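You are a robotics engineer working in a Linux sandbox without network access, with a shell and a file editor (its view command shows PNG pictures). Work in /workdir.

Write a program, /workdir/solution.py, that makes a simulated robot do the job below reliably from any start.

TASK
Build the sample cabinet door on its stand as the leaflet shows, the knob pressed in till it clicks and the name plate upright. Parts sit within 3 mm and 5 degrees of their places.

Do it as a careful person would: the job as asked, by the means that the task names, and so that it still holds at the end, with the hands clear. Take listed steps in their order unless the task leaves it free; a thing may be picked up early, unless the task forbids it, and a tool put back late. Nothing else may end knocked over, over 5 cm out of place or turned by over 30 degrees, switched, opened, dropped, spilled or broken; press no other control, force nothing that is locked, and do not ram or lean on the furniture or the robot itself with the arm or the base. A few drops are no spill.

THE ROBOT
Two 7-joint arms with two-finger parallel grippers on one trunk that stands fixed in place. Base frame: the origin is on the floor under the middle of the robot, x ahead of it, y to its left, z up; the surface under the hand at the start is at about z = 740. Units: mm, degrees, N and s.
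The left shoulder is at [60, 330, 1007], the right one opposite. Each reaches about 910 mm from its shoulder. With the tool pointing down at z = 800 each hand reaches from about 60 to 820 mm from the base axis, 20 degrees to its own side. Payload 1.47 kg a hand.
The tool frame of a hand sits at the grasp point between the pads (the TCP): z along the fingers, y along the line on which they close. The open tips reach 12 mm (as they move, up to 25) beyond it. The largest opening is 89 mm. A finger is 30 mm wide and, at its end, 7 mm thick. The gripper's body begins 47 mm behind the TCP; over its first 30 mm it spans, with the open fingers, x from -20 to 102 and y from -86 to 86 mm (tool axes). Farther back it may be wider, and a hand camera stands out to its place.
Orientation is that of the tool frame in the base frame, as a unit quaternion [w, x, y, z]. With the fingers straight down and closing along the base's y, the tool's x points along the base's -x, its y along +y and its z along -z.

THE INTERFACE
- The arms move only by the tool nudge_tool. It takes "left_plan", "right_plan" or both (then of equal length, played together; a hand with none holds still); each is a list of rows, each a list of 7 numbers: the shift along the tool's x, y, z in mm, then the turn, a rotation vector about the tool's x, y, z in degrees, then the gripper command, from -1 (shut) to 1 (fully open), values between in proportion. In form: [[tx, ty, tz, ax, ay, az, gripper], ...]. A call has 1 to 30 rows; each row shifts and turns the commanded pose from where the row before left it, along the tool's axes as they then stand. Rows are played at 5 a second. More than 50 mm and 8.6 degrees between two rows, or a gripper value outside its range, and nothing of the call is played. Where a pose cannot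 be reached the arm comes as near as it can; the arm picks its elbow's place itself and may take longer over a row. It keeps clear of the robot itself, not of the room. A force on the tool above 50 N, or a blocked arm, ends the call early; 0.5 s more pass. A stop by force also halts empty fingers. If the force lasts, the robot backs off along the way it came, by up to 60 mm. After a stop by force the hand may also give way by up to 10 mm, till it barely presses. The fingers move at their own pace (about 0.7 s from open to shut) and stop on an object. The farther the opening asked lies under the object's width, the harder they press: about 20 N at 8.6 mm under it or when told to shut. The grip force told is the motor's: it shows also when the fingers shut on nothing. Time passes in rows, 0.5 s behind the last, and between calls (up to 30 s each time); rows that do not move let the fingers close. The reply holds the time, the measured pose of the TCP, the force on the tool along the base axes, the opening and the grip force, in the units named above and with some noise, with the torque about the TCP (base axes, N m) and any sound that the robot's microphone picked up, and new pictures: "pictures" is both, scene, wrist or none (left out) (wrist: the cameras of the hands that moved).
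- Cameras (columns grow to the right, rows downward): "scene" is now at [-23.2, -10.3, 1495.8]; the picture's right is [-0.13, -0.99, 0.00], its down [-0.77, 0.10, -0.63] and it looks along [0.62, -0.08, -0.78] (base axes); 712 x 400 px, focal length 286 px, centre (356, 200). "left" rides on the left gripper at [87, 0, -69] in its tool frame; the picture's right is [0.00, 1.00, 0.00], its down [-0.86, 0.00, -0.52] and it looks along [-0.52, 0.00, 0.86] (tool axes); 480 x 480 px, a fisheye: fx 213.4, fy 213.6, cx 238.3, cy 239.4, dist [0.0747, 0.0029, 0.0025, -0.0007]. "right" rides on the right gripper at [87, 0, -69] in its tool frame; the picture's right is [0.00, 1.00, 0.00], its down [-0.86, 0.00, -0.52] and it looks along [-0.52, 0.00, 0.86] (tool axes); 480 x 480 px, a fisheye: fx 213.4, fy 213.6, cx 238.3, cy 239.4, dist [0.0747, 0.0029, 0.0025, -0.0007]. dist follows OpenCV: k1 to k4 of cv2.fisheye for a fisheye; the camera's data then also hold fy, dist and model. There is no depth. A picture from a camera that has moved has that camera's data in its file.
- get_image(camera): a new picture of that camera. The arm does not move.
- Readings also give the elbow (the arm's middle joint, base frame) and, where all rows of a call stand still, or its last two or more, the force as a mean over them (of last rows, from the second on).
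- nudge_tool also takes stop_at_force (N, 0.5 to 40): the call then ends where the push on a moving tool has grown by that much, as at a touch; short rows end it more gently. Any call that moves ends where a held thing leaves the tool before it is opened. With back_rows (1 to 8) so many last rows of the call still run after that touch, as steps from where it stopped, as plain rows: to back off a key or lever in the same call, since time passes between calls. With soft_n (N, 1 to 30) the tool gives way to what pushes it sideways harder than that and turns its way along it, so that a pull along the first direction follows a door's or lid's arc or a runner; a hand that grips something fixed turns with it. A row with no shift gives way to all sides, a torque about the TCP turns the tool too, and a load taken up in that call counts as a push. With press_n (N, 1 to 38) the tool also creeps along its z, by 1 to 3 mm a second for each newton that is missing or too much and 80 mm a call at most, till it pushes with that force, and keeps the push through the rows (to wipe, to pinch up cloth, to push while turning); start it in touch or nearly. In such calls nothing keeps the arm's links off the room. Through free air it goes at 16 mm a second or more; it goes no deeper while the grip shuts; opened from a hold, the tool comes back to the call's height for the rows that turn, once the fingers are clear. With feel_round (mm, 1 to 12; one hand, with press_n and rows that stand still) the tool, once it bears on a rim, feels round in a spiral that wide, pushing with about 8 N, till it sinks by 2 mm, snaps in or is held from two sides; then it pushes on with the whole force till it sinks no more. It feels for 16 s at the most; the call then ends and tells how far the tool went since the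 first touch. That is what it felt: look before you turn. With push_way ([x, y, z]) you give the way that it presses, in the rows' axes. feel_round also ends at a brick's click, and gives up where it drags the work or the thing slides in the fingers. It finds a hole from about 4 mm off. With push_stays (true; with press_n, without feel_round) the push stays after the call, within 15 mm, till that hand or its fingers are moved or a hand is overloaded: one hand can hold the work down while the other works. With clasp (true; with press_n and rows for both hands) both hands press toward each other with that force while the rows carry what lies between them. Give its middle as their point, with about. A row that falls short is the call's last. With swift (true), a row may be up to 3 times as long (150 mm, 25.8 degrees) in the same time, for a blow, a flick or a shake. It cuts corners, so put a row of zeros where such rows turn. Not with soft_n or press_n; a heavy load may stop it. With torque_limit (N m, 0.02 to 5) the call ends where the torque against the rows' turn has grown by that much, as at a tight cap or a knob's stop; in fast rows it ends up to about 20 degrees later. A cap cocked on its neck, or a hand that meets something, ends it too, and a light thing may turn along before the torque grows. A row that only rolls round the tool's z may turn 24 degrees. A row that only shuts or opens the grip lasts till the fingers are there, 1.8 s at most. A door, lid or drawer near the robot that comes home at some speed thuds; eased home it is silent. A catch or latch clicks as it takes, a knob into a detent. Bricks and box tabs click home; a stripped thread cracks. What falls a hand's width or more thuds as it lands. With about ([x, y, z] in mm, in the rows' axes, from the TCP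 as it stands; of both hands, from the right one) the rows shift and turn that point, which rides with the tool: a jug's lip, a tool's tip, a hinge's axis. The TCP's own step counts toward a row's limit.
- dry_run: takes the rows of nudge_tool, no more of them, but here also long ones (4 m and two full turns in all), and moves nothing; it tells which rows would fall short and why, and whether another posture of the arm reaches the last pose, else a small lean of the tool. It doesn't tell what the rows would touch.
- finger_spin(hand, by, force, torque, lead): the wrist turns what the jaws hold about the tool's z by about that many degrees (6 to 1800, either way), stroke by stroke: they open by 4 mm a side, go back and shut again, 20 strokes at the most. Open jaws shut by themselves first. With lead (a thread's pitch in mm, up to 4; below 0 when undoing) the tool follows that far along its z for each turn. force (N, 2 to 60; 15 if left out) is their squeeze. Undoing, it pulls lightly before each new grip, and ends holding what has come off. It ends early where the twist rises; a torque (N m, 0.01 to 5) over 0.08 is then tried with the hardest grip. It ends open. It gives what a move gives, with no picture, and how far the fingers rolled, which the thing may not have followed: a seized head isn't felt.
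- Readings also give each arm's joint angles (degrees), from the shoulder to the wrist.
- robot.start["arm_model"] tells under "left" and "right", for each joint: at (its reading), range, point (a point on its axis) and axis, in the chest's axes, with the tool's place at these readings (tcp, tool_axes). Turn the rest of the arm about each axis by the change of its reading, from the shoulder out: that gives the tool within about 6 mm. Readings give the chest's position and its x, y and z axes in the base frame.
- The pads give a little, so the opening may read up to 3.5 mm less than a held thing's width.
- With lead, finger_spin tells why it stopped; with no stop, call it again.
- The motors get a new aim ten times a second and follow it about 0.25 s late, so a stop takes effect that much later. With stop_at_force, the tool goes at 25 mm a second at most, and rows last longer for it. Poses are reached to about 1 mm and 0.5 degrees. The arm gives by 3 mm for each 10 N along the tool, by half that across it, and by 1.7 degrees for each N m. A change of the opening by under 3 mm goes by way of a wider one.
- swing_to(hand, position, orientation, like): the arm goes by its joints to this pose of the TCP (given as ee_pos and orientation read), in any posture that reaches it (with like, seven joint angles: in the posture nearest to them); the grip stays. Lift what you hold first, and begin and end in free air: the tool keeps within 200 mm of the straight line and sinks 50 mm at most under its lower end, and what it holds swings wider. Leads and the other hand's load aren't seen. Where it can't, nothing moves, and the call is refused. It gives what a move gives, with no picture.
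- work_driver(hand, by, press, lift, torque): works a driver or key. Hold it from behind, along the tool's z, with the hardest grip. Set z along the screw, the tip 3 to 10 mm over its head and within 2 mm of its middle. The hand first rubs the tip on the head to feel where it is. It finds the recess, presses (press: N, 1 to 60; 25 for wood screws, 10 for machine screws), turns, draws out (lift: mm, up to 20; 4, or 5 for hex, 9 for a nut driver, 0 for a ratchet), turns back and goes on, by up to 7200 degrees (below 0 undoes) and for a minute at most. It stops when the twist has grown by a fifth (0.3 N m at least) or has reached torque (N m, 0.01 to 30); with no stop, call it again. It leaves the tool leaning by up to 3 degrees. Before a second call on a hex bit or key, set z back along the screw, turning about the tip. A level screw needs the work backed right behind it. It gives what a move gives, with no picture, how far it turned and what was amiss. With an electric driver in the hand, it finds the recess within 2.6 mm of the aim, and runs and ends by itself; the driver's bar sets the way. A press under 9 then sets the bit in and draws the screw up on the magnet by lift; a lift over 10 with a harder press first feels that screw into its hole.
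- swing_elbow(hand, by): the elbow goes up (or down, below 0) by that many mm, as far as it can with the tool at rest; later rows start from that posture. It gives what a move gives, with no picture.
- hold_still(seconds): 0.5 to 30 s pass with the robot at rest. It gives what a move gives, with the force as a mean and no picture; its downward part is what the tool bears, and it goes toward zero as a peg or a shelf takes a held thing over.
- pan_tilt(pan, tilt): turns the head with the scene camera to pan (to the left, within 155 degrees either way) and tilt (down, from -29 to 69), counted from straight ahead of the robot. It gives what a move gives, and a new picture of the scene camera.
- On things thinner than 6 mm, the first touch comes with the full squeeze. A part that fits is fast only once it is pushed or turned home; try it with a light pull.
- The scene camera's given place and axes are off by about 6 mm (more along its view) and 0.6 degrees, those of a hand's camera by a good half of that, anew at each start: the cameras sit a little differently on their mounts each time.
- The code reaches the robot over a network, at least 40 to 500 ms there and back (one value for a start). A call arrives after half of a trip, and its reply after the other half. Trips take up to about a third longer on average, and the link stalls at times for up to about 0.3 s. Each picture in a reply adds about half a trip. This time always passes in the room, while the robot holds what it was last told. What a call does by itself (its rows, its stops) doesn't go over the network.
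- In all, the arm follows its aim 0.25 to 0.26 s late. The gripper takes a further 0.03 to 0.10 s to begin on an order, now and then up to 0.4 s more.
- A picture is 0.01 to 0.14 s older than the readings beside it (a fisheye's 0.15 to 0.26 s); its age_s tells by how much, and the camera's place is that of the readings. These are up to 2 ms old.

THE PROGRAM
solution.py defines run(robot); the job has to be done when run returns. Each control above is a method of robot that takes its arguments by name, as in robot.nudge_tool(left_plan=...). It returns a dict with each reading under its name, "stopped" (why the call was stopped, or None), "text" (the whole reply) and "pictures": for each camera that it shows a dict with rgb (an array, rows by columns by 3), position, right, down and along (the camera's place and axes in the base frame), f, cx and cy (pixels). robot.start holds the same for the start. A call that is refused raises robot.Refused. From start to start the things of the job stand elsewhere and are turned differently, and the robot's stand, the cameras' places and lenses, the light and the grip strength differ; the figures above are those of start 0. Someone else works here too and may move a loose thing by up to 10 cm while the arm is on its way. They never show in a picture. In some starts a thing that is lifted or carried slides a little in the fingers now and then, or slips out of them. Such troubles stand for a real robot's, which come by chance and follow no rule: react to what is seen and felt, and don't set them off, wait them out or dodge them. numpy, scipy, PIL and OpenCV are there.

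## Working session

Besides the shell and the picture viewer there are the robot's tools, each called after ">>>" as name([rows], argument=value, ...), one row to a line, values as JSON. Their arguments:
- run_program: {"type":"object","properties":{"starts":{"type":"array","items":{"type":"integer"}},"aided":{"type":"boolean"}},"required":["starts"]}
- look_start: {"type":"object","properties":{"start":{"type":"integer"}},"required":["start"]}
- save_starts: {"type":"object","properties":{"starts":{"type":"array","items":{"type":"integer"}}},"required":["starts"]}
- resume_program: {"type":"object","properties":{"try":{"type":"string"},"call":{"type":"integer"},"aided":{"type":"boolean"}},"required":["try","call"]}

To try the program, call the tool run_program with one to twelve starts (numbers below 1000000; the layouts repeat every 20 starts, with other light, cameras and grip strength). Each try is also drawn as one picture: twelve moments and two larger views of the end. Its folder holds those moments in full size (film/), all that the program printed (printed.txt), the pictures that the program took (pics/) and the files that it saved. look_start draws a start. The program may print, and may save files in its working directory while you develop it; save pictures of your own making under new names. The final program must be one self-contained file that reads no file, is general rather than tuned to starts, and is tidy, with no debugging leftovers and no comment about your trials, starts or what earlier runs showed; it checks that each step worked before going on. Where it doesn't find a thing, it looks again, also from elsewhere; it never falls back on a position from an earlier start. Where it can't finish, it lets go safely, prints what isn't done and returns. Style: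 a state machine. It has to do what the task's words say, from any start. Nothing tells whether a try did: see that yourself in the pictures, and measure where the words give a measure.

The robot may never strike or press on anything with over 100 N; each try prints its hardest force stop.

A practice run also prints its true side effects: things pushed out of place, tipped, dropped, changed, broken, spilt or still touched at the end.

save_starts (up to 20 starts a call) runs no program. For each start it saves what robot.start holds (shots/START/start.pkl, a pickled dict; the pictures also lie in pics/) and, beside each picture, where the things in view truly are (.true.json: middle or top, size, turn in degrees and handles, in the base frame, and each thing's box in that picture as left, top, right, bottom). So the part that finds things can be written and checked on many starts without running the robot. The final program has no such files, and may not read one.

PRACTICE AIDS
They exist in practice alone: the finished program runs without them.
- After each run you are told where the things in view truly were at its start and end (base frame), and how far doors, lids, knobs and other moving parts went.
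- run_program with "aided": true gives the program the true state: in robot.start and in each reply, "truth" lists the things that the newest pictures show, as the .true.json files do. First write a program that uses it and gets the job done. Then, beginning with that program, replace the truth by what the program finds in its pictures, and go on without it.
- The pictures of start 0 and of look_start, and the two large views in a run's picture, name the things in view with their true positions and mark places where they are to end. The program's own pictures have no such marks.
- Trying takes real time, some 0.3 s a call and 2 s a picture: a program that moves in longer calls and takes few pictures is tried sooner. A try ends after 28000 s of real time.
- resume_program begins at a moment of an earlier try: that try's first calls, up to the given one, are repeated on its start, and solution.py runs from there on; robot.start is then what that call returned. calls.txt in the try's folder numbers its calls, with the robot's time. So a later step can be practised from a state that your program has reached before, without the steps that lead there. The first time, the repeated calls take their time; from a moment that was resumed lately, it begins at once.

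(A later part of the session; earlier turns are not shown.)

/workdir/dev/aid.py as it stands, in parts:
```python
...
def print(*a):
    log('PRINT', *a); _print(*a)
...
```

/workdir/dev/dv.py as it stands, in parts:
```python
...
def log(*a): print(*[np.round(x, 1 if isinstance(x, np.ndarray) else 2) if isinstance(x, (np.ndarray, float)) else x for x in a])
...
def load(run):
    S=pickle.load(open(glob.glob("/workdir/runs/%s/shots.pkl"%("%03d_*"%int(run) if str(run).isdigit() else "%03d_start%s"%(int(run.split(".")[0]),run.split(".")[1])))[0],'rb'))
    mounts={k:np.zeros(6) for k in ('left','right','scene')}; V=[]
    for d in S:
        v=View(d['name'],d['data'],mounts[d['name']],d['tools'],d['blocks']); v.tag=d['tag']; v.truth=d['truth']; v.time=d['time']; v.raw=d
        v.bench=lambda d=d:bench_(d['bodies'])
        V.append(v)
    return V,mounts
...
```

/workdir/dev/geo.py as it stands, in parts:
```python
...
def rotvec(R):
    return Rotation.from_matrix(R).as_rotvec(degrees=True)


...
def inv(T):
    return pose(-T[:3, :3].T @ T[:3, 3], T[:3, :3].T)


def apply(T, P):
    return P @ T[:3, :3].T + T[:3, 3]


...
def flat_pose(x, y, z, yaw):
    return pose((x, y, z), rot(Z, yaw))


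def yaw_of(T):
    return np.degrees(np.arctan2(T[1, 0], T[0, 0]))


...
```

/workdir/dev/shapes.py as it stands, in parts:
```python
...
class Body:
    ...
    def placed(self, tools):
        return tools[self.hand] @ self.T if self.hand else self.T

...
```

```bash
cd /workdir/dev; cat kin.py plan.py; cat st.sh lg.sh t13.py dv.py
```

```text
# ---------------------------------------------------------------- hand and arm

HANDS = ('left', 'right')
WIDEST = 89.0
CAMERA, CAMERA_AXIS = vec(87, 0, -69), vec(-0.52, 0, 0.86)
HAND_BOXES = [box(-22, 30, -53, 53, -80, -47), box(-38, 38, -56, 56, -160, -77), box(20, 108, -22, 22, -105, -47),
              box(20, 80, -12, 12, -135, -100), box(-42, 42, -42, 42, -195, -160)]


def tip_reach(opening):
    """How far the finger tips reach beyond the TCP."""
    return np.sqrt(55.0 ** 2 - (opening / 2 - 8.9) ** 2) - 30.0


def finger_boxes(opening):
    """Pads, ribs and links of both fingers, in the tool frame."""
    w, t = opening / 2, tip_reach(opening)
    one = [box(-15, 15, w, w + 7, t - 38, t), box(-8, 8, w, w + 15, t - 38, t - 14),
           box(-20, 20, w + 1, w + 23, t - 52, t - 33), box(-20, 20, w * 0.7, w + 42, -60, t - 46)]
    return one + [np.sort(b * (1, -1, 1), axis=0) for b in one]


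def hand_boxes(opening):
    return finger_boxes(opening) + HAND_BOXES


class Chain:
    """One arm's joints and links. Its model is kept as it stands with all joints at zero."""

    def __init__(self, model, chest):
        self.limits = np.array(model['range'], float)
        M, points, axes = chest, [], []
        for at, point, axis in zip(model['at'], np.array(model['point']), unit(np.array(model['axis']))):
            points.append(apply(M, point))
            axes.append(M[:3, :3] @ axis)
            M = M @ pivot(point, axis, -at)
        self.points, self.axes = np.array(points), np.array(axes)
        self.tool = M @ pose(model['tcp'], np.array(model['tool_axes']).T)
        self.side = np.sign(self.points[0, 1])
        self.easy = vec(*model['at'][:6], 0)
        shoulder, elbow, wrist = self.points[[0, 3, 4]]
        self.links = {2: [shoulder + box(-60, 60, -60, 60, -60, 230), elbow + box(-90, 60, -95, 95, -70, 60)],
                      3: [elbow + box(-130, 0, -70, 70, -20, 130), wrist + box(-50, 50, -50, 50, -220, -100)],
                      4: [wrist + box(-48, 48, -85, 85, -110, 45)],
                      5: [wrist + box(-120, 0, -48, 48, -65, 60)]}

    def forward(self, Q):
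        """Tool poses and the links' solids for rows of joint angles."""
        Q = np.reshape(Q, (-1, 7))
        M, links = np.eye(4), []
        for k, (point, axis) in enumerate(zip(self.points, self.axes)):
            step = np.tile(np.eye(4), (len(Q), 1, 1))
            step[:, :3, :3] = spins(axis, Q[:, k])
            step[:, :3, 3] = point - step[:, :3, :3] @ point
            M = M @ step
            if k in self.links:
                links.append(solids(M, self.links[k]))
        return M @ self.tool, np.hstack(links)

    def postures(self, T):
        """The joint angles that reach T, found by stepping through the last joint, and their costs."""
        a, (shoulder, elbow, wrist, flange) = self.axes, self.points[[0, 3, 4, 6]]
        G = T @ inv(self.tool)
        q7 = np.arange(-168.0, 169.0, 3.0)
        R7 = spins(a[6], -q7)
        W = apply(G, turned(R7, wrist - flange) + flange)
        upper, fore = elbow - shoulder, wrist - elbow
        lu, lf, reach = norm(upper), norm(fore), norm(W - shoulder)
        ok = (reach < lu + lf - 8) & (reach > 150)
        if not ok.any():
            return np.zeros((0, 7)), np.zeros(0)
        q7, Rw, W, reach = q7[ok], G[:3, :3] @ R7[ok], W[ok], reach[ok]
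        bend = np.degrees(np.arccos((reach ** 2 - lu ** 2 - lf ** 2) / (2 * lu * lf)))
        q4 = (angle_about(a[3], fore, upper) + bend + 90) % 360 - 90
        R4 = spins(a[3], q4)
        have, want = unit(upper + turned(R4, fore)), unit(W - shoulder)
        hinge = unit(np.cross(have, want))
        Ra = spins(hinge, angle_about(hinge, have, want))
        roll, pitch = turned(Ra @ R4, a[4]), turned(Rw, a[5])
        C = (roll * want).sum(1) * (pitch * want).sum(1)
        A, B = (roll * pitch).sum(1) - C, (np.cross(want, roll) * pitch).sum(1)
        ratio = -C / (np.hypot(A, B) + 1e-9)
        found = []
        for way in (1, -1):
            Rs = spins(want, np.degrees(np.arctan2(B, A) + way * np.arccos(np.clip(ratio, -1, 1)))) @ Ra
            M = back(Rs @ R4) @ Rw
            q5, q6 = angle_about(a[4], a[5], turned(M, a[5])), angle_about(a[5], turned(back(M), a[4]), a[4])
            lean = turned(Rs, a[2])
            for flip in (1, -1):
                q2 = flip * np.degrees(np.arccos(np.clip(lean @ a[2], -1, 1)))
                R2 = spins(a[1], q2)
                q1 = angle_about(a[0], turned(R2, a[2]), lean)
                q3 = angle_about(a[2], a[1], turned(back(spins(a[0], q1) @ R2) @ Rs, a[1]))
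                rows = np.column_stack([q1, q2, q3, q4, q5, q6, q7, shoulder + turned(Rs, upper), reach])
                found.append(rows[np.abs(ratio) < 1])
        found = np.vstack(found)
        room = np.minimum(found[:, :7] - self.limits[:, 0], self.limits[:, 1] - found[:, :7])
        ok = (room.min(1) > 6) & (found[:, 9] > shoulder[2] - 60)
        q, E, reach, room = found[ok, :7], found[ok, 7:10], found[ok, 10], room[ok]
        cost = (np.maximum(0, 1 - room / 35) ** 2).sum(1) * 3
        cost += ((shoulder[2] + lu - E[:, 2]) / 150) ** 2 + (np.maximum(0, 400 - self.side * E[:, 1]) / 150) ** 2
        cost += np.minimum((np.maximum(0, q[:, 1] + 25) / 25) ** 2, 2.0)
        cost += (np.maximum(0, reach - 600) / 30) ** 2 + (q[:, 4] / 90) ** 2 + (np.abs(q[:, 2]) > 120) * 2.0
        return q, cost


# ---------------------------------------------------------------- planning

# The table, the camera's mast and the feet of the two arms.
FIXTURES = solids(np.eye(4), [box(-300, 1200, -1500, 1500, TABLE - 100, TABLE), box(-300, 0, -80, 80, TABLE, 1600),
                              centred(130, 130, TABLE, 1000, 60, 330), centred(130, 130, TABLE, 1000, 60, -330)])[0]
# The space that things may fill before the bench has been seen.
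UNSEEN = box(150, 1100, -900, 900, TABLE, TABLE + 250)
BACK_OFF, LIFT, HOVER = 60.0, 45.0, 25.0
STRIDE = vec(45, 45, 45, 45, 45, 45, 100)  # the most that each joint turns in one swing

# A way to hold a part: the tool's pose in the part's frame and the width between the pads.
Grasp = namedtuple('Grasp', 'hand G width cost')
# A pick: its cost, the opening with which the hand comes in, and its stretch.
Pick = namedtuple('Pick', 'cost opening stretch')
# A stretch of straight moves: its cost, the posture to begin it in, and the tool's pose there.
Stretch = namedtuple('Stretch', 'cost q T')
# A pose for a part, with its way in, travel and slide as in a Step.
Goal = namedtuple('Goal', 'T way travel slide cost')
# How a held part gets to a goal, and how far short of it the hand lets go.
Delivery = namedtuple('Delivery', 'cost goal short stretch')
Plan = namedtuple('Plan', 'cost grasp pick delivery')


def slack(width):
    """The opening with which the hand lets go of a thing of this width."""
    return min(WIDEST, width + 14)


def grasps(shape):
    """Each hand on each handle, coming from every side, either way round."""
    for handle in shape.handles:
        first = -X if handle.axis[2] else -Z
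        for angle in range(0, 360, 15):
            z = rot(handle.axis, angle) @ first
            tcp = handle.point + z * (handle.beyond - tip_reach(handle.width))
            for side in (1, -1):
                for hand in HANDS:
                    yield Grasp(hand, tool_pose(tcp, z, side * np.cross(handle.axis, z)), handle.width, handle.cost)


def joint_distance(a, b):
    return np.abs((a - b) * vec(1, 1, 1, 1, 0.6, 0.6, 0.4)).sum(-1)


def lean_cost(T):
    """Fingers that point down are liked best."""
    lean = np.degrees(np.arccos(np.clip(-T[2, 2], -1, 1)))
    return lean / 40 + (lean / 50) ** 2 if lean < 105 else np.inf


class Planner:
    """Finds grasps, postures and routes that keep hands, arms and loads clear of the things on the bench."""

    def __init__(self, chains, bench):
        self.chains, self.bench = chains, bench
        self.unknown = [UNSEEN]
        self.random = np.random.default_rng(0)

    def obstacles(self, *without):
        """The fixtures, the space not known to be free, and all that no hand holds."""
        return np.vstack([FIXTURES, solids(np.eye(4), self.unknown)[0]] + [b.solids({}) for b in self.bench.known(*without) if not b.hand])

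    def stretch(self, hand, poses, obstacles, near):
        """The best posture at the first pose, not far from near, from which the arm can pass through them all."""
        chain, later = self.chains[hand], None
        for T in poses[::-1]:
            Q, cost = chain.postures(T)
            if later is not None and len(Q):
                allowed = 25 + gap(T, later[2])[0] / 5
                change = np.abs(Q[:, None] - later[0]).max(2)
                cost = cost + np.where(change < allowed, later[1] + change / 40, np.inf).min(1)
            Q, cost = Q[np.isfinite(cost)], cost[np.isfinite(cost)]
            if not len(Q):
                return None
            room = clearance(chain.forward(Q)[1][:, 2:], obstacles)
            if room.max() < 6:
                return None
            later = Q[room >= 6], (cost + (40 - room) / 20)[room >= 6], T
        cost = later[1] / len(poses) + (joint_distance(later[0], near) / 250) ** 2
        return Stretch(cost.min(), later[0][cost.argmin()], poses[0])

    def pick(self, body, grasp):
        """The way in to this grasp and up with the body, if there is one."""
        T = body.T @ grasp.G
        if not np.isfinite(lean_cost(T)):
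            return None
        everything = self.obstacles()
        way_in, way_up = sweep(T, -BACK_OFF * T[:3, 2]), sweep(T, LIFT * Z)
        shut = clearance(solids(way_up, hand_boxes(grasp.width)), self.obstacles(body)).min()
        for spare, extra in ((26, 0), (16, 0), (9, 1)):
            opening = min(WIDEST, grasp.width + spare)
            room = min(shut, clearance(solids(way_in, hand_boxes(opening)), everything).min())
            if room >= 3:
                found = self.stretch(grasp.hand, [way_in[-1], T, way_up[-1]], everything, self.chains[grasp.hand].easy)
                return found and Pick(found.cost + max(0, 10 - room) / 4 + extra, opening, found)
        return None

    def place(self, body, grasp, near, goal):
        """The delivery of a body, held so, to a goal."""
        T = goal.T @ grasp.G
        if not np.isfinite(lean_cost(T)):
            return None
        obstacles, boxes = self.obstacles(body), hand_boxes(slack(grasp.width))
        way_in = sweep(T, -(goal.travel + HOVER) * goal.way, 4.0)[::-1]
        free = np.minimum.accumulate(clearance(solids(way_in, boxes), obstacles)) >= 3
        if not free[0]:
            return None
        end = way_in[free][-1]
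        short = gap(end, T)[0]
        if short > goal.slide + 0.01:
            return None
        way_out = sweep(end, -(BACK_OFF + max(0, goal.travel - short - 60)) * T[:3, 2])
        room = clearance(solids(np.vstack([way_in[free], way_out]), boxes), obstacles).min()
        found = room >= 2.5 and self.stretch(grasp.hand, [way_in[0], end, way_out[-1]], obstacles, near)
        if not found:
            return None
        cost = goal.cost + found.cost + lean_cost(T) + (max(0, 10 - room) / 4 if not short else short / 30 + 2)
        blind = goal.travel and not unhidden(apply(end, CAMERA), apply(end @ inv(grasp.G), body.shape.middle)[None] - goal.travel * goal.way, obstacles)[0]
        return Delivery(cost + 3 * blind, goal, short, found)

    def direct(self, body, goals, barred=(), patience=60):
        """The best plan in which one grasp takes a body to one of the goals, or None."""
        options = []
        for grasp in grasps(body.shape):
            cost = grasp.cost + lean_cost(body.T @ grasp.G) + sum(4 for b in barred if b.hand == grasp.hand and gap(grasp.G, b.G)[1] < 20)
            if np.isfinite(cost):
                options += [(cost + goal.cost + lean_cost(goal.T @ grasp.G), cost, grasp, goal) for goal in goals]
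        best, picks = None, {}
        for least, cost, grasp, goal in sorted(options, key=lambda o: o[0]):
            if least + 1.0 >= (best.cost if best else np.inf) or patience <= 0:
                break
            if id(grasp) not in picks:
                picks[id(grasp)] = self.pick(body, grasp)
            pick = picks[id(grasp)]
            delivery = pick and self.place(body, grasp, pick.stretch.q, goal)
            if delivery:
                patience -= 1
                if not best or cost + pick.cost + delivery.cost < best.cost:
                    best = Plan(cost + pick.cost + delivery.cost, grasp, pick, delivery)
        return best

    def lay_goals(self, body, spots):
        """Goals for a body on the roomiest of these spots of the table: a list for each way to set it down."""
        shape, others = body.shape, self.obstacles(body)[1:]
        rooms = clearance(solids(np.array([pose((*spot, TABLE + 20)) for spot in spots]), centred(1, 1, 0, 1)), others, 130.0)
        goals = [[] for _ in shape.lays]
        for k in np.argsort(-rooms, kind='stable')[:3]:
            for R, some in zip(shape.lays, goals):
                for yaw in range(0, 360, 45):
                    T = flat_pose(*spots[k], 0, yaw) @ shape.resting(R)
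                    if clearance(solids(T, shape.boxes), others)[0] > 25:
                        some += [Goal(T @ turn, -Z, 0, 8, (130 - rooms[k]) / 50) for turn in shape.turns]
        return goals

    def by_table(self, body, goals, spots, barred):
        """The best plan that lays a body down so that a second grasp can take it to the goals."""
        start, stops = body.T, []
        for some in filter(None, self.lay_goals(body, spots)):
            body.T = some[0].T
            onward = self.direct(body, goals, patience=5)
            body.T = start
            if onward or abs(some[0].T[2, :3] @ start[2, :3]) < 0.9:
                stops += [goal._replace(cost=goal.cost + (onward.cost if onward else 30)) for goal in some]
        return self.direct(body, stops, barred)

    def route(self, hand, start, end, boxes, load, obstacles):
        """Postures that lead from start to end by straight joint moves, or None."""
        chain = self.chains[hand]

        def room(Q):
            tools, links = chain.forward(Q)
            parts = [links[:, 2:], solids(tools, boxes)] + ([solids(tools @ load.T, load.shape.boxes)] if load else [])
            return clearance(np.hstack(parts), obstacles, 25.0), tools[:, :3, 3]

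        ends, places = room([start, end])

        def free(Q):
            have, at = room(Q)
            need = np.minimum(ends - 1, 0.7 * ends) + 0.08 * norm(at[:, None] - places)
            return have >= np.minimum(need.min(1), 22)

        nodes, barred, passed = [start, end], set(), set()
        for noise in (0, 0, 0, 12, 25, 40):
            Q = np.array(nodes)
            length = joint_distance(Q[:, None], Q) + 25
            for i, j in barred:
                length[i, j] = length[j, i] = 0
            for _ in range(150):
                before = dijkstra(length, indices=1, return_predecessors=True)[1]
                if before[0] < 0:
                    break
                path = [0]
                while path[-1] != 1:
                    path.append(before[path[-1]])
                for i, j in set(zip(path, path[1:])) - passed:
                    if not free(np.linspace(Q[i], Q[j], int(np.abs(Q[i] - Q[j]).max() / 1.5) + 3)).all():
                        barred.add((i, j))
                        length[i, j] = length[j, i] = 0
                        break
                    passed.add((i, j))
                else:
                    return Q[path]
            more = self.waypoints(chain, start, end, noise)
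            nodes += list(more[free(more)])
        return None

    def waypoints(self, chain, start, end, noise):
        """Random postures above and beside the straight way from start to end."""
        found = []
        for t in np.clip(self.random.uniform(-0.4, 1.4, 24), 0, 1):
            q = start + t * (end - start)
            offset = self.random.normal(0, 70, 3) * self.random.uniform(0, 2) + Z * self.random.uniform(0, 200)
            Q, cost = chain.postures(shifted(chain.forward(q)[0][0], offset))
            if len(Q):
                q = Q[(np.abs(Q - q).max(1) + 3 * cost).argmin()]
            found.append(q + self.random.normal(0, 1, 7) * noise)
        return np.clip(found, chain.limits[:, 0] + 6, chain.limits[:, 1] - 6)


for d in /workdir/runs/$1_*; do echo -n "$(basename $d): "; awk '/^==/{if(p)printf "%s:%d%s ",p,n,s; p=$2; n=0; s=""} /aligned/{n++} /SLID/{s=s"s"} /PRINT/&&!/built/{s=s"!"} END{printf "%s:%d%s\n",p,n,s}' $d/log.txt; done
# lg.sh RUNDIR 'from regex' 'to regex' [max]
awk -v a="$2" -v b="$3" '$0~a{on=1} on&&b!=""&&$0~b{exit} on' /workdir/runs/$1/log.txt | sed 's/^ *#\([0-9]*\) .*/#\1/; s/  */ /g; s/\[ /[/g' | tr '\n' '|' | cut -c1-${4:-3000}; echo
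# replay of in_hand with the current code: estimate against truth
from dv import *
TN={'plain stile':'plain stile','drilled stile':'drilled stile','lower rail':'door rail','upper rail':'door rail','panel':'door panel','crown':'crown moulding','knob':'square knob','name plate':'name plate'}
only=os.environ.get('P',''); 
import dv
for run in sys.argv[1:]:
  V,m=load(run); settled(V,m); last=None; dv.log=lambda *a:None
  for k,v in enumerate(V[:-1]):
    if not (v.tag.endswith('sight') and v.name!='scene' and V[k+1].name=='scene'): continue
    B=v.bench(); x,b=[(x,b) for x,b in B.items() if b.hand][0]
    if only not in x: continue
    if 'lift' in v.tag: anchor=b.T; n=0; print('\n',run,x[:7],end=': ')
    n+=1
    if n>5: continue
    vs=[v,V[k+1]]+[w for w in V[k-1:k] if 'side_view' in w.tag]
    if len(vs)>2: B.place_camera(vs[2],B['stand'])
    T=v.tools[b.hand]; slid=B.in_hand(b,anchor,vs,v.raw['opening'][b.hand])
    if slid: anchor=b.T
    mid=apply(T@b.T,b.shape.middle); c=sorted([t for t in v.truth+V[k+1].truth if t['name']==TN[x]],key=lambda t:norm(mid-t['centre']))
    if c: print('#%d%s'%(k,'s'*slid),(T[:3,:3].T@(mid-c[0]['centre'])).round(1)[[0,2]],('t%d/%.0f'%(c[0]['tilt'],np.degrees(np.arccos(.99999*(T@b.T)[2,2]))) if 'stile' not in x else ''),end='; ')
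import sys,glob,pickle,os,time
sys.path.insert(0,'/workdir/dev')
for _f in [f for f in ('head','geo','shapes','kin','plan','vision','find','rig','job') if os.path.exists('/workdir/dev/%s.py'%f)]:
    exec(compile(open('/workdir/dev/%s.py'%_f).read(),_f+'.py','exec'))
exec(open('/workdir/dev/truth.py').read())
def log(*a): print(*[np.round(x, 1 if isinstance(x, np.ndarray) else 2) if isinstance(x, (np.ndarray, float)) else x for x in a])
from view import save,grid,ticks,gam
np.set_printoptions(precision=2,suppress=True,linewidth=160)
def qR(q): return Rotation.from_quat([*q[1:],q[0]]).as_matrix()
def rect(v,o,u,w_,W,H,s,g=0.6):
    U,Vv=np.meshgrid((np.arange(int(W*s))+.5)/s-W/2,(np.arange(int(H*s))+.5)/s-H/2)
    P=np.array(o,float)+U[...,None]*np.array(u,float)+Vv[...,None]*np.array(w_,float)
    m=v.project(P).astype(np.float32)
    return ticks(gam(np.clip(cv2.remap(v.image,m,None,cv2.INTER_CUBIC),0,255),g),W,H,s,5 if W<=100 else 10)
def overlay(v,bodies,s=2,crop=None,g=0.7,others=()):
    im=gam(np.clip(cv2.resize(v.image,None,fx=s,fy=s,interpolation=cv2.INTER_CUBIC),0,255),g); allp=[]
    for b in bodies:
        P=apply(b.placed(v.tools),b.shape.points); ok=v.visible(P,list(bodies)+list(others))
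        uv=(v.project(P[ok])+0.5)*s-0.5; allp.append(uv)
        for p in uv: cv2.circle(im,(int(round(p[0]*16)),int(round(p[1]*16))),12,(255,0,0),-1,cv2.LINE_AA,4)
    if crop:
        c=np.vstack(allp).mean(0).astype(int) if len(np.vstack(allp)) else np.array(im.shape[1::-1])//2
        x0=int(np.clip(c[0]-crop//2,0,im.shape[1]-crop)); y0=int(np.clip(c[1]-crop//2,0,im.shape[0]-crop)); im=im[y0:y0+crop,x0:x0+crop]
    return im
def load(run):
    S=pickle.load(open(glob.glob("/workdir/runs/%s/shots.pkl"%("%03d_*"%int(run) if str(run).isdigit() else "%03d_start%s"%(int(run.split(".")[0]),run.split(".")[1])))[0],'rb'))
    mounts={k:np.zeros(6) for k in ('left','right','scene')}; V=[]
    for d in S:
        v=View(d['name'],d['data'],mounts[d['name']],d['tools'],d['blocks']); v.tag=d['tag']; v.truth=d['truth']; v.time=d['time']; v.raw=d
        v.bench=lambda d=d:bench_(d['bodies'])
        V.append(v)
    return V,mounts
def settled(V,mounts):
    for v in V: mounts[v.name][:]=v.raw['mount']
def bench_(d):
    B=Bench()
    for k,(T,hand,base,seat) in d.items():
        if k in B: B[k].T,B[k].hand,B[k].base,B[k].seat=T,hand,base and B[base],seat
    return B
def truth_of(V):
    T={}
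    for v in V:
        for t in v.truth: T[t['name'],t['tilt']>90 and 'rail' in t['name']]=t
    return true_bodies(T.values())
def err(b,t):
    if b.T is None: return 'NONE'
    return '%.1f/%.0f'%(norm(b.middle-t.middle),min(gap(b.T@u,t.T)[1] for u in b.shape.turns))
```

```bash
cd /workdir/dev; sh lg.sh 024_start32 '== name' '' 6000
```

```text
== name plate right 70 6.74 lean [15. 15.] 0.0 22 fence 2 t 1066.4|#114| seen 1.1 0.43 0.91 200.84|#115| seen 0.82 0.51 0.79 174.81| grip 69.8 28.2|#116|#117| held [0.1 0.7 0. ] [-0.3 0.2 -0.3] 0.92 91.86 91.86 |#118|#119| held [0.5 -0.8 0.5] [0.2 0.1 0.4] 0.69 65.25 65.25 | door [0.1 -0.2] 0.1 0.85 205.08|#120|#121| held [0.6 -0.7 0.2] [0.6 0.2 0.4] 0.7 66.09 66.09 | door [-0.1 -0. ] 0.12 0.66 199.96|#122| side [1.1 0.3 -2.5 0.2 -0.1 0.1] 0.62 302.23|#123|#124| held [0.8 -0.8 0.1] [0.6 0.2 0.4] 0.66 80.01 80.01 | aligned [-0.1 0. 25.4] [0.2, -0.9, 0.3]| entered [-0.5 0.1 21.5] [-1.0, 0.8, -0.9]| aligned [0.2 -0. 24.9] [0.2, -0.2, -1.0]| entered [0.1 -0.2 21.8] [-0.5, 0.8, -0.8]|#125| side [0.2 0.9 -3.4 0.5 0.2 -0.1] 0.56 289.33|#126|#127| held [0.9 -0.8 0.3] [0.2 -0.2 0.6] 0.66 79.51 79.51 | aligned [0.3 0.6 24.9] [0.4, 0.6, -0.6]| entered [-0.2 0.5 21.4] [0.1, -0.6, -0.5]| aligned [0.3 -0.5 24.8] [-0.5, 0.0, -0.4]| entered [0.7 -0.7 21.9] [0.0, -0.1, 0.1]| aligned [-1.6 0.2 24.7] [-0.4, -0.2, -0.6]| entered [-1.1 0.9 20.7] [-1.3, -0.4, -0.1]| aligned [0.7 0.4 24.8] [0.7, -0.1, 0.5]| entered [0.3 -0.2 21.5] [0.1, 0.4, 0.7]| aligned [-0.9 -0.8 24.9] [-1.3, 0.4, -0.2]| entered [-1. -1.1 22.1] [-0.5, -0.2, 0.4]| aligned [-0.4 1.3 25.5] [-0.3, -0.4, -0.4]| entered [-0.3 1. 20.9] [-0.1, -0.2, -0.1]|#128| side [0.8 0.7 -3. 0.4 0.1 -0.1] 0.56 290.36|#129|#130| held [0.8 -0.7 0.3] [0.2 -0.2 0.4] 0.67 80.22 80.22 | aligned [1. -0.5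 24.7] [1.7, 0.3, -0.2]| entered [1.3 -0.4 21.9] [-0.5, -0.5, 0.1]| aligned [-1.4 -1.1 25. ] [0.1, 0.1, 0.0]| entered [-1. -0.1 21.9] [0.2, 0.5, 0.2]| aligned [0.7 1.1 24.8] [-0.5, -0.2, -0.8]| entered [0.1 0.9 21.4] [0.3, -1.2, 0.0]| aligned [0.3 -2. 24.7] [0.0, -1.7, 0.3]| entered [0.5 -2.4 21.9] [-0.1, 0.2, 1.0]| aligned [-1.8 1. 25.5] [-0.2, -0.1, -0.4]| entered [-1.1 1.2 20.8] [-0.1, 0.1, 0.3]| aligned [3. 0.5 24.6] [0.3, 0.3, -0.3]| entered [2.1 0. 21.9] [0.2, -0.5, 0.1]|#131| side [0.3 0.2 -3. 0.3 0.2 -0. ] 0.54 290.53|#132|#133| held [0.8 -0.7 0.4] [0.1 -0.2 0.4] 0.65 77.74 77.74 | aligned [-0.9 -1.2 25. ] [-0.5, -0.1, -1.2]| entered [-0.9 -1.6 21.7] [0.1, -0.4, -0.1]| aligned [-0. 2.1 25.4] [0.2, 0.9, -0.5]| entered [-0.4 1.3 19.9] [0.8, -0.6, -0.9]| aligned [1.5 -1.3 25.5] [-0.7, 0.2, -0.5]| entered [1.2 -1.6 21.8] [1.0, 1.2, 0.8]| aligned [-2. -0.5 25. ] [-1.1, -0.3, -0.7]| entered [-1.9 -1. 21.9] [-0.1, 0.2, 0.1]| aligned [1.6 1.1 25.7] [-1.0, -0.2, 0.5]| entered [1.6 0.7 22. ] [0.2, 0.2, -0.1]| aligned [-0.1 -2.2 24.4] [-0.4, 0.0, -0.3]| entered [0.2 -2.4 21.8] [0.1, 0.3, 0.2]|PRINT name plate: the part does not go in|#134|#135| held [0.5 -0.9 0.6] [0.3 0.1 0.4] 0.71 67.19 67.19 | door [0.2 0.1] -0.17 0.78 205.1|#136|#137| held [0.4 -0.8 0.2] [0.3 -0.1 0.3] 0.69 64.98 64.98 | door [-0.2 -0. ] 0.16 0.69 199.84|#138| side [1. 0.5 -2.7 0.3 -0. 0.1] 0.56 303.23|#139|#140| held [0.7 -0.6 -0.3] [0.7 0.3 0.4] 0.71 83.93 83.93 | aligned [-0.2 0.4 24.2] [0.1, 0.0, -0.7]| entered [0.4 -0.6 22.6] [-0.8, -0.3, -1.6]| aligned [-0.9 0.8 24.5] [0.1, 0.1, -0.6]| entered [-0.5 1.1 18.5] [0.4, -0.7, -0.2]|#141| side [0.1 1.1 -3.3 0.5 0.2 -0.1] 0.54 291.31|#142|#143| held [0.9 -0.6 0.3] [0.2 -0.2 0.5] 0.67 81.0 81.0 | aligned [0.2 0.1 24.7] [0.6, 0.2, 0.0]| entered [-0. -0.2 21.6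] [0.2, 0.3, 0.7]| aligned [-0.3 -1. 24.8] [-0.1, 0.4, -1.2]| entered [-0.4 -1.5 22. ] [0.5, 0.0, 2.4]| aligned [-1.6 0.8 24.6] [-0.2, 0.4, -1.0]| entered [-1.2 0.7 20.6] [-0.9, 0.1, 0.7]| aligned [1.3 -0.7 24.6] [0.1, -1.0, -1.0]| entered [1.4 -0.9 22.1] [0.2, -0.2, 0.4]| aligned [-2. -1. 24.7] [0.6, -0.3, -0.2]| entered [-1.5 -1.3 22.2] [-0.1, -0.1, -0.2]| aligned [1.1 2.1 25.2] [-0.8, 0.6, -0.5]| entered [0.7 1.9 21.6] [0.3, -0.4, 0.1]|#144| side [0.6 0.3 -2.9 0.4 0.1 -0. ] 0.57 293.41|#145|#146| held [0.9 -0.9 0.3] [0.3 -0.1 0.6] 0.68 82.05 82.05 | aligned [0.7 -2.3 24.5] [-0.6, -1.0, 0.0]| entered [0.6 -2.5 21.9] [-0.2, -1.3, 1.3]| aligned [-1.5 1. 25. ] [0.5, 0.2, 0.1]| entered [-1.3 1. 21. ] [0.0, 0.7, 0.8]| aligned [2.5 -0.4 24.5] [-0.1, -0.2, -0.5]| entered [2.6 -0.3 21.8] [0.4, -0.1, 0.1]| aligned [-0.8 -2.4 24.4] [-0.3, 0.4, 0.3]| entered [-1.1 -2.2 21.9] [1.0, -0.4, -0.1]| aligned [-1.1 3.5 25.1] [0.7, 0.1, 0.2]| entered [-1. 2.6 22.3] [0.9, -0.4, 1.4]| aligned [1.6 -2.1 24.6] [-0.6, 0.8, 0.2]| entered [2.1 -2.4 22. ] [-0.5, 0.6, -0.1]|#147| side [0.8 0.1 -2.7 0.2 0.1 0.2] 0.62 449.91|#148|#149| held [0.8 -0.8 0.2] [0.3 -0.3 0.5] 0.67 80.92 80.92 | aligned [-2.4 -0.3 24.3] [0.6, 0.4, 0.0]| entered [-3. 0.5 21.7] [-0.3, 0.1, 0.5]| aligned [1. 1.7 24.1] [0.1, 0.1, 0.1]| entered [0.4 1.7 21.7] [1.0, -0.6, -0.4]| aligned [-1. -3.7 25.7] [-0.5, 0.4, -0.5]| entered [-0.3 -3.1 22. ] [-0.2, 0.8, 0.3]| aligned [-2.1 2.2 24.6] [0.9, 0.2, -1.1]| entered [-2. 2.1 22. ] [0.5, 0.3, -0.4]| aligned [2.6 0.2 25.7] [-0.1, -0.2, -0.5]| entered [3.2 -0. 22.2] [-0.3, 0.1, 0.1]| aligned [-1.9 -1.2 24.7] [-0.4, 0.4, -0.6]| entered [-2.2 -2. 22.1] [1.0, 0.0, 0.4]|PRINT name plate: the part does not go in|#150|#151| held [0.9 -0.7 0.5] [0.2 0. 0.3] 0.74 69.46 69.46 | door [-0.1 -0.2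] -0.18 0.8 205.22|#152|#153| held [0.9 -0.7 -0.7] [-0.2 1.5 0.3] 0.76 71.25 71.25 | door [-0.4 -0.1] 0.15 0.69 200.74|#154| side [1.7 0.4 -2.2 0.3 -0. 0. ] 0.61 300.0|#155|#156| held [1.1 -0.4 0. ] [0.5 0.4 0.5] 0.64 77.06 77.06 | aligned [0.9 1.3 24.4] [-0.7, 0.5, -0.7]| entered [0.3 0.7 21.3] [0.0, -0.4, -0.2]| aligned [-0.1 0.2 24.9] [0.2, 0.1, -0.6]| entered [-0.2 0.7 20.5] [-0.8, -0.8, -1.0]|#157| side [0.6 0.4 -2.9 0.3 0.2 -0. ] 0.54 291.71|#158|#159| held [1. -0.6 0.3] [0.2 -0.2 0.5] 0.67 80.43 80.43 | aligned [-0.3 1.3 24.7] [1.0, -0.7, -0.4]| entered [0.3 0.6 21.1] [-0.7, -0.7, 0.8]| aligned [0. -0.4 25.3] [-0.3, 0.1, -0.9]| entered [-0.3 -0.7 21.9] [0.1, -0.1, -0.1]| aligned [0.3 0.6 25.4] [-1.1, -0.5, -0.4]| entered [-0. 1.3 20.5] [-1.1, 0.0, 0.6]| aligned [-0.6 0. 25.3] [0.6, -0.1, -0.6]| entered [0.3 -0.6 22. ] [-0.8, -0.2, 0.0]| aligned [-0.8 0.8 25.4] [0.2, -0.4, -0.5]| entered [-0.5 0.7 21.4] [-0.3, -0.5, -0.7]| aligne
```

```bash
cd /workdir/dev; sh st.sh 023; sh st.sh 024; sh st.sh 022 2>/dev/null; ls ../runs
```

```text
023_start20: plain:1 drilled:1 lower:0! lower:1 panel:1s upper:1s crown:1 knob:3s name:1s
023_start26: plain:1 drilled:1 lower:1 panel:1 upper:1 crown:1s knob:4s name:2
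023_start32: plain:1s drilled:1 lower:1 panel:1 upper:1 crown:1 knob:0!!! knob:0! knob:0! knob:0! knob:0! knob:0! knob:0!!
023_start34: plain:1 drilled:1 lower:1s panel:1 upper:1ss crown:9s knob:0! knob:0! knob:0! knob:0! knob:0! knob:20ss! knob:40!!s!
024_start21: plain:3 drilled:3 lower:1 panel:1 upper:1 crown:1 knob:3 name:4
024_start32: plain:7s drilled:3 lower:1 panel:1 upper:1 crown:1 knob:0 knob:1s name:121!!!!!!
024_start34: plain:2 drilled:3 lower:1 panel:1 upper:0!! upper:1 crown:0! crown:1 knob:1 name:1s
024_start35: plain:3s drilled:1 lower:1 panel:1 upper:1 crown:0! crown:1s knob:1 name:3s
022_start14: 002_start1
003_start12
004_start12
005_start2
006_start2
007_start2
008_start2
009_start2
010_start2
011_start2
012_start11
013_start11
014_start14
015_start11
016_start11
017_start2
018_start2
019_start3
020_start12
020_start23
020_start5
021_start5
022_start14
023_start20
023_start26
023_start32
023_start34
024_start21
024_start32
024_start34
024_start35
```

```bash
cd /workdir/dev; sh lg.sh 024_start32 '== name' '' 60000 | tail -c 1500; echo; python3 - <<'E'
import re
L=open('/workdir/runs/024_start32/log.txt').read().split('== name')[1]
import numpy as np
P=np.array([[float(x) for x in m.split()] for m in re.findall(r'entered \[([^\]]*)\]',L)])
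import matplotlib
print(P[np.argsort(P[:,2])][:30].tolist())
E
P=name python3 t13.py 24.32 24.21 24.35 24.34
```

```text
 22.5] [0.4, 0.1, 0.5]| aligned [2.9 0.5 24.4] [-0.4, 1.0, -1.2]| entered [3.1 0.4 22.9] [-0.4, 0.2, 0.8]| aligned [0.2 -2.3 25.3] [-0.4, 0.0, -0.4]| entered [0. -2.7 23.3] [0.6, 0.3, 0.9]| aligned [-1.7 2.8 24.8] [0.2, 0.0, -0.2]| entered [-1.9 2.4 23.1] [-0.3, 0.3, -0.2]|#211| side [1.4 0.2 -2.2 0.3 -0.1 0. ] 0.58 303.41|#212|#213| held [1. -0.5 -1. ] [0.5 1.6 0.3] 0.74 87.53 87.53 | aligned [2.5 -0.5 25.3] [0.4, 0.0, -0.1]| entered [2.3 -0.9 23.9] [0.0, -0.6, 0.5]| aligned [-2.1 -0.5 25.4] [-0.2, -0.5, -1.1]| entered [-2.1 -1.4 22.8] [0.3, 0.0, 0.7]| aligned [0.8 2.9 25.4] [0.1, -0.8, -0.1]| entered [1.1 2.6 23.5] [0.1, -0.7, -0.8]| aligned [1.2 -3.3 24.6] [-0.2, 0.2, 0.0]| entered [1.3 -3.4 23.6] [0.9, -1.5, 0.0]| aligned [-2.9 1.2 25.6] [0.7, 0.7, -0.7]| entered [-2.5 1.6 23.5] [-0.2, -0.8, 0.1]| aligned [2.4 0.9 25.7] [-0.5, 0.2, -0.8]| entered [2.3 1. 23.9] [-0.6, 0.4, 0.5]|PRINT name plate: the part does not go in|#214|#215| held [0.6 -0.8 0.3] [0.2 0.2 0.4] 0.72 67.87 67.87 | door [0.3 0.1] -0.07 0.78 208.05|#216|#217| held [0.7 -0.7 -0.4] [0.5 1.2 0.3] 0.76 71.32 71.32 | door [-0.2 -0.1] -0.03 0.63 200.64|#218| side [1. 0.7 -2.7 0.4 0. 0. ] 0.56 295.05|#219|#220| held [0.9 -0.7 -0.6] [0.5 1.1 0.4] 0.7 83.9 83.9 | aligned [0.1 0.1 25.4] [-0.1, -0.8, -0.3]| entered [0. 0.4 12.2] [-0.1, 0.8, 1.3]| on [-0.1 0.6 1. ] [-1.6, -1.7, 2.6]| on [-0.1 0.6 0.8] [-1.6, -1.5, 5.1]| pressed [0.1 0.6 0.5] [-4.1, -3.9, 10.7]|#221| sits 1.08 0.12 0.85 70.46|PRINT The door is built.|



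 24.32 name pl: #116 [-1.6  0.9] t0/1; #118 [-1.2  1. ] t0/0; #120 [-0.6  0.6] t0/1; #123 [-0.5  0.4] t0/1; #126 [-0.6  0.3] t1/1; 
 24.21 name pl: #117 [ 0.3 -0.3] t0/0; #119 [ 0.3 -0.2] t0/1; #121 [ 0.1 -0.2] t1/0; #124 [ 0.3 -0.1] t1/0; #126 [0.9 0.2] t1/0; 
 24.35 name pl: #109 [0.1 0.3] t0/0; #111 [-0.2  0.2] t0/1; #113s [-0.4  0.7] t0/2; #116 [0.2 0.6] t0/2; #119 [ 0.  -0.1] t2/0; 
 24.34 name pl: #130 [-0.8  0.2] t0/0; #132s [-1.9  0.1] t1/1; #134 [-0.8  0.5] t1/1; #137 [-0.5  0.3] t1/1; Traceback (most recent call last):
  File "<stdin>", line 5, in <module>
ModuleNotFoundError: No module named 'matplotlib'
```

```bash
cd /workdir/dev; python3 - <<'E'
import re
from dv import *
L=open('/workdir/runs/024_start32/log.txt').read().split('== name')[1]
P=np.array([[float(x) for x in m.split()] for m in re.findall(r'entered \[([^\]]*)\]',L)])
print(P[np.argsort(P[:,2])][:24].tolist())
V,m=load('24.32')
for k,v in enumerate(V):
    if k<116 or v.name!='scene': continue
    t={x['name']:x for x in v.truth+V[k-1].truth}
    if 'name plate' in t:
        p=t['name plate']; s=[x for n,x in t.items() if 'stand' in n][0]
        B=v.bench(); b=B['name plate']; T=b.placed(v.tools); S=B['stand'].T
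        if k==117: print(p,s)
        Ts=flat_pose(*s['centre'][:2],740,s['yaw']+90) if 'yaw' in s else None
        print(k, 'true', apply(inv(Ts),np.array(p['centre'],float)).round(1), round(p['yaw']-s['yaw'],1), p['tilt'], 'est', apply(inv(S)@T,b.shape.middle).round(1), rotvec((inv(S)@T)[:3,:3]).round(1), 'standerr',(inv(Ts)@S)[:2,3].round(1), round(yaw_of(inv(Ts)@S),1))
E
```

```text
[[0.0, 0.4, 12.2], [-0.5, 1.1, 18.5], [-0.7, 1.7, 19.9], [-0.4, 1.3, 19.9], [-1.3, 0.6, 20.4], [-0.2, 0.7, 20.5], [-1.0, 1.5, 20.5], [-0.0, 1.3, 20.5], [-0.6, 0.5, 20.6], [-1.0, 1.0, 20.6], [-1.2, 0.7, 20.6], [-1.0, 1.2, 20.7], [-1.1, 0.9, 20.7], [-1.1, 1.2, 20.8], [0.2, 1.3, 20.8], [-0.2, 0.5, 20.8], [-0.3, 1.0, 20.9], [-0.0, 0.8, 21.0], [-1.3, 1.0, 21.0], [0.6, 1.5, 21.0], [0.3, 0.6, 21.1], [0.5, 1.5, 21.1], [-0.1, 0.7, 21.2], [-0.2, 1.1, 21.2]]
{'name': 'name plate', 'centre': [504.0, -348.0, 818.0], 'size': [70.0, 4.0, 50.0], 'yaw': -98.0, 'tilt': 0, 'foot_top_z': [793.0, 843.0]} {'name': 'sample stand', 'centre': [517.0, -122.0, 756.0], 'size': [240.0, 130.0, 32.0], 'yaw': 97.0, 'tilt': 0, 'foot_top_z': [740.0, 772.0]}
117 true [ 40.4 222.7  78. ] -195.0 0 est [-224.2   40.3   77.6] [  0.   -0.4 164.7] standerr [ 0.5 -1.3] -89.4
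119 true [-43.5  -1.7  82. ] 1.0 0 est [ -1.1 -42.2  81.7] [-0.1  0.4  0.5] standerr [ 0.5 -1.3] -89.4
121 true [-42.4  -0.8  64. ] 1.0 0 est [ -0.3 -41.8  63.3] [ 0.  -0.1 -0.3] standerr [ 0.2 -1.4] -89.3
124 true [-42.4  -0.8  64. ] 1.0 0 est [ -0.2 -41.8  63.6] [-0.1 -0.5 -0.4] standerr [ 0.2 -1.3] -89.2
127 true [-42.4  -0.8  60. ] 1.0 1 est [ -0.1 -42.   60. ] [-0.1 -0.1  0.1] standerr [ 0.2 -1.3] -89.2
130 true [-41.4  -1.   59. ] 2.0 0 est [ -0.4 -40.7  59.2] [-0.2  0.1  0.2] standerr [ 0.2 -1.3] -89.2
133 true [-42.7  -2.8  61. ] 1.0 1 est [  2.1 -41.5  60.5] [-0.4 -0.2 -0.1] standerr [ 0.2 -1.3] -89.2
135 true [-43.4  -0.7  82. ] 1.0 0 est [ -0.5 -42.2  82. ] [-0.   0.2 -0. ] standerr [ 0.2 -1.3] -89.2
137 true [-43.4  -0.7  64. ] 1.0 0 est [  0.2 -42.4  63.1] [ 0.1 -0.1 -0. ] standerr [ 0.3 -1.5] -89.4
140 true [-43.4  -0.7  64. ] 1.0 0 est [ -0.  -42.2  63.4] [ 0.3 -0.  -0.1] standerr [ 0.2 -1.3] -89.2
143 true [-42.4  -0.8  59. ] 2.0 1 est [ -0.6 -41.3  59.7] [-0.2  0.1  0.4] standerr [ 0.2 -1.3] -89.2
146 true [-40.6  -2.1  61. ] 2.0 1 est [  0.7 -40.3  60.8] [-0.3  0.1  0.3] standerr [ 0.2 -1.3] -89.2
149 true [-44.8  -3.6  60. ] 1.0 0 est [  2.9 -44.4  59.8] [ 0.2 -0.2 -0.3] standerr [ 0.2 -1.3] -89.2
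151 true [-42.4  -0.8  82. ] 1.0 0 est [ -0.1 -42.   81.8] [-0.  0. -0.] standerr [ 0.2 -1.3] -89.2
153 true [-42.4  -0.8  63. ] 1.0 0 est [  0.1 -41.9  63.1] [ 0.2  0.1 -0. ] standerr [ 0.1 -1.2] -89.4
156 true [-42.4  -0.8  63. ] 1.0 0 est [ -0.1 -42.1  64.3] [-1.3  0.5 -0.2] standerr [-0.1 -0.8] -89.2
159 true [-42.4  -0.8  60. ] 1.0 1 est [  0.7 -41.6  60.3] [ 0.2 -0.  -0.3] standerr [-0.1 -0.8] -89.2
162 true [-42.5  -1.8  60. ] 2.0 1 est [  1.5 -41.9  60.1] [-0.2  0.   0.3] standerr [-0.1 -0.8] -89.2
165 true [-44.4  -0.6  59. ] 1.0 0 est [ -0.2 -43.5  59.2] [0.1 0.1 0.1] standerr [-0.1 -0.8] -89.2
167 true [-43.4  -0.7  82. ] 1.0 0 est [  0.3 -42.1  81.7] [-0.1 -0.  -0.3] standerr [-0.1 -0.8] -89.2
169 true [-42.4  -0.8  63. ] 1.0 0 est [ -0.3 -42.1  63.1] [-0.3  0.  -0. ] standerr [ 0.5 -1.3] -89.2
172 true [-42.4  -0.8  63. ] 1.0 0 est [  0.  -41.7  63.6] [-0.7 -0.5 -0.1] standerr [ 0.4 -1.4] -89.3
175 true [-42.4  -0.8  60. ] 1.0 1 est [ -0.2 -42.   60.6] [ 0.2 -0.1 -0.2] standerr [ 0.4 -1.4] -89.3
178 true [-43.8  -3.7  60. ] 1.0 1 est [  2.3 -43.3  59.8] [-0.5 -0.   0.1] standerr [ 0.4 -1.4] -89.3
181 true [-45.2   1.5  60. ] 1.0 0 est [ -2.4 -44.8  59.6] [-0.1 -0.3 -0.1] standerr [ 0.4 -1.4] -89.3
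183 true [-42.4  -0.8  83. ] 1.0 0 est [ -0.  -42.   82.2] [0.  0.2 0.2] standerr [ 0.4 -1.4] -89.3
185 true [-43.4  -0.7  63. ] 1.0 0 est [ -0.5 -42.1  63.1] [-0.1  0.2  0.3] standerr [ 0.1 -1.3] -89.4
188 true [-43.4  -0.7  63. ] 1.0 0 est [ -0.4 -42.1  63.8] [-0.9 -0.2  0.1] standerr [ 0.1 -1.4] -89.3
191 true [-42.3   0.2  59. ] 1.0 1 est [ -0.6 -41.8  59.7] [ 0.1 -0.2 -0.2] standerr [ 0.1 -1.4] -89.3
194 true [-44.5  -1.6  60. ] 1.0 0 est [  0.4 -43.5  60. ] [ 0.1  0.2 -0.1] standerr [ 0.1 -1.4] -89.3
197 true [-43.2   1.3  61. ] 2.0 0 est [ -1.7 -42.   60.2] [ 0.1 -0.   0.3] standerr [ 0.1 -1.4] -89.3
199 true [-42.4  -0.8  83. ] 1.0 0 est [  0.  -41.7  82.5] [-0.   0.1 -0.3] standerr [ 0.1 -1.4] -89.3
201 true [-42.4  -0.8  64. ] 1.0 0 est [ -0.2 -42.   63.6] [-0.1  0.  -0.1] standerr [ 0.2 -1.1] -89.4
204 true [-42.4  -0.8  64. ] 1.0 0 est [ -0.2 -42.   63.7] [-0.3 -0.3 -0.3] standerr [ 0.2 -1.2] -89.3
207 true [-42.3   0.2  60. ] 1.0 1 est [ -0.8 -41.7  60.6] [0.  0.1 0.1] standerr [ 0.2 -1.2] -89.3
210 true [-43.3   0.3  59. ] 1.0 1 est [ -1.2 -43.2  59.9] [-0.3 -0.2 -0.4] standerr [ 0.2 -1.2] -89.3
213 true [-39.2   0.8  59. ] 1.0 2 est [ -1.5 -38.6  60. ] [0.  0.1 0.1] standerr [ 0.2 -1.2] -89.3
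215 true [-42.4  -0.8  80. ] 1.0 2 est [ -0.4 -42.1  81.5] [0.1 0.  0.1] standerr [ 0.2 -1.2] -89.3
217 true [-43.4  -0.7  63. ] 1.0 0 est [ -0.2 -42.3  62.9] [ 0.1 -0.  -0. ] standerr [ 0.4 -1.5] -89.3
220 true [-43.4  -0.7  63. ] 1.0 0 est [ -0.  -42.6  63.5] [-0.9 -0.3  0.1] standerr [ 0.2 -1.3] -89.4
```

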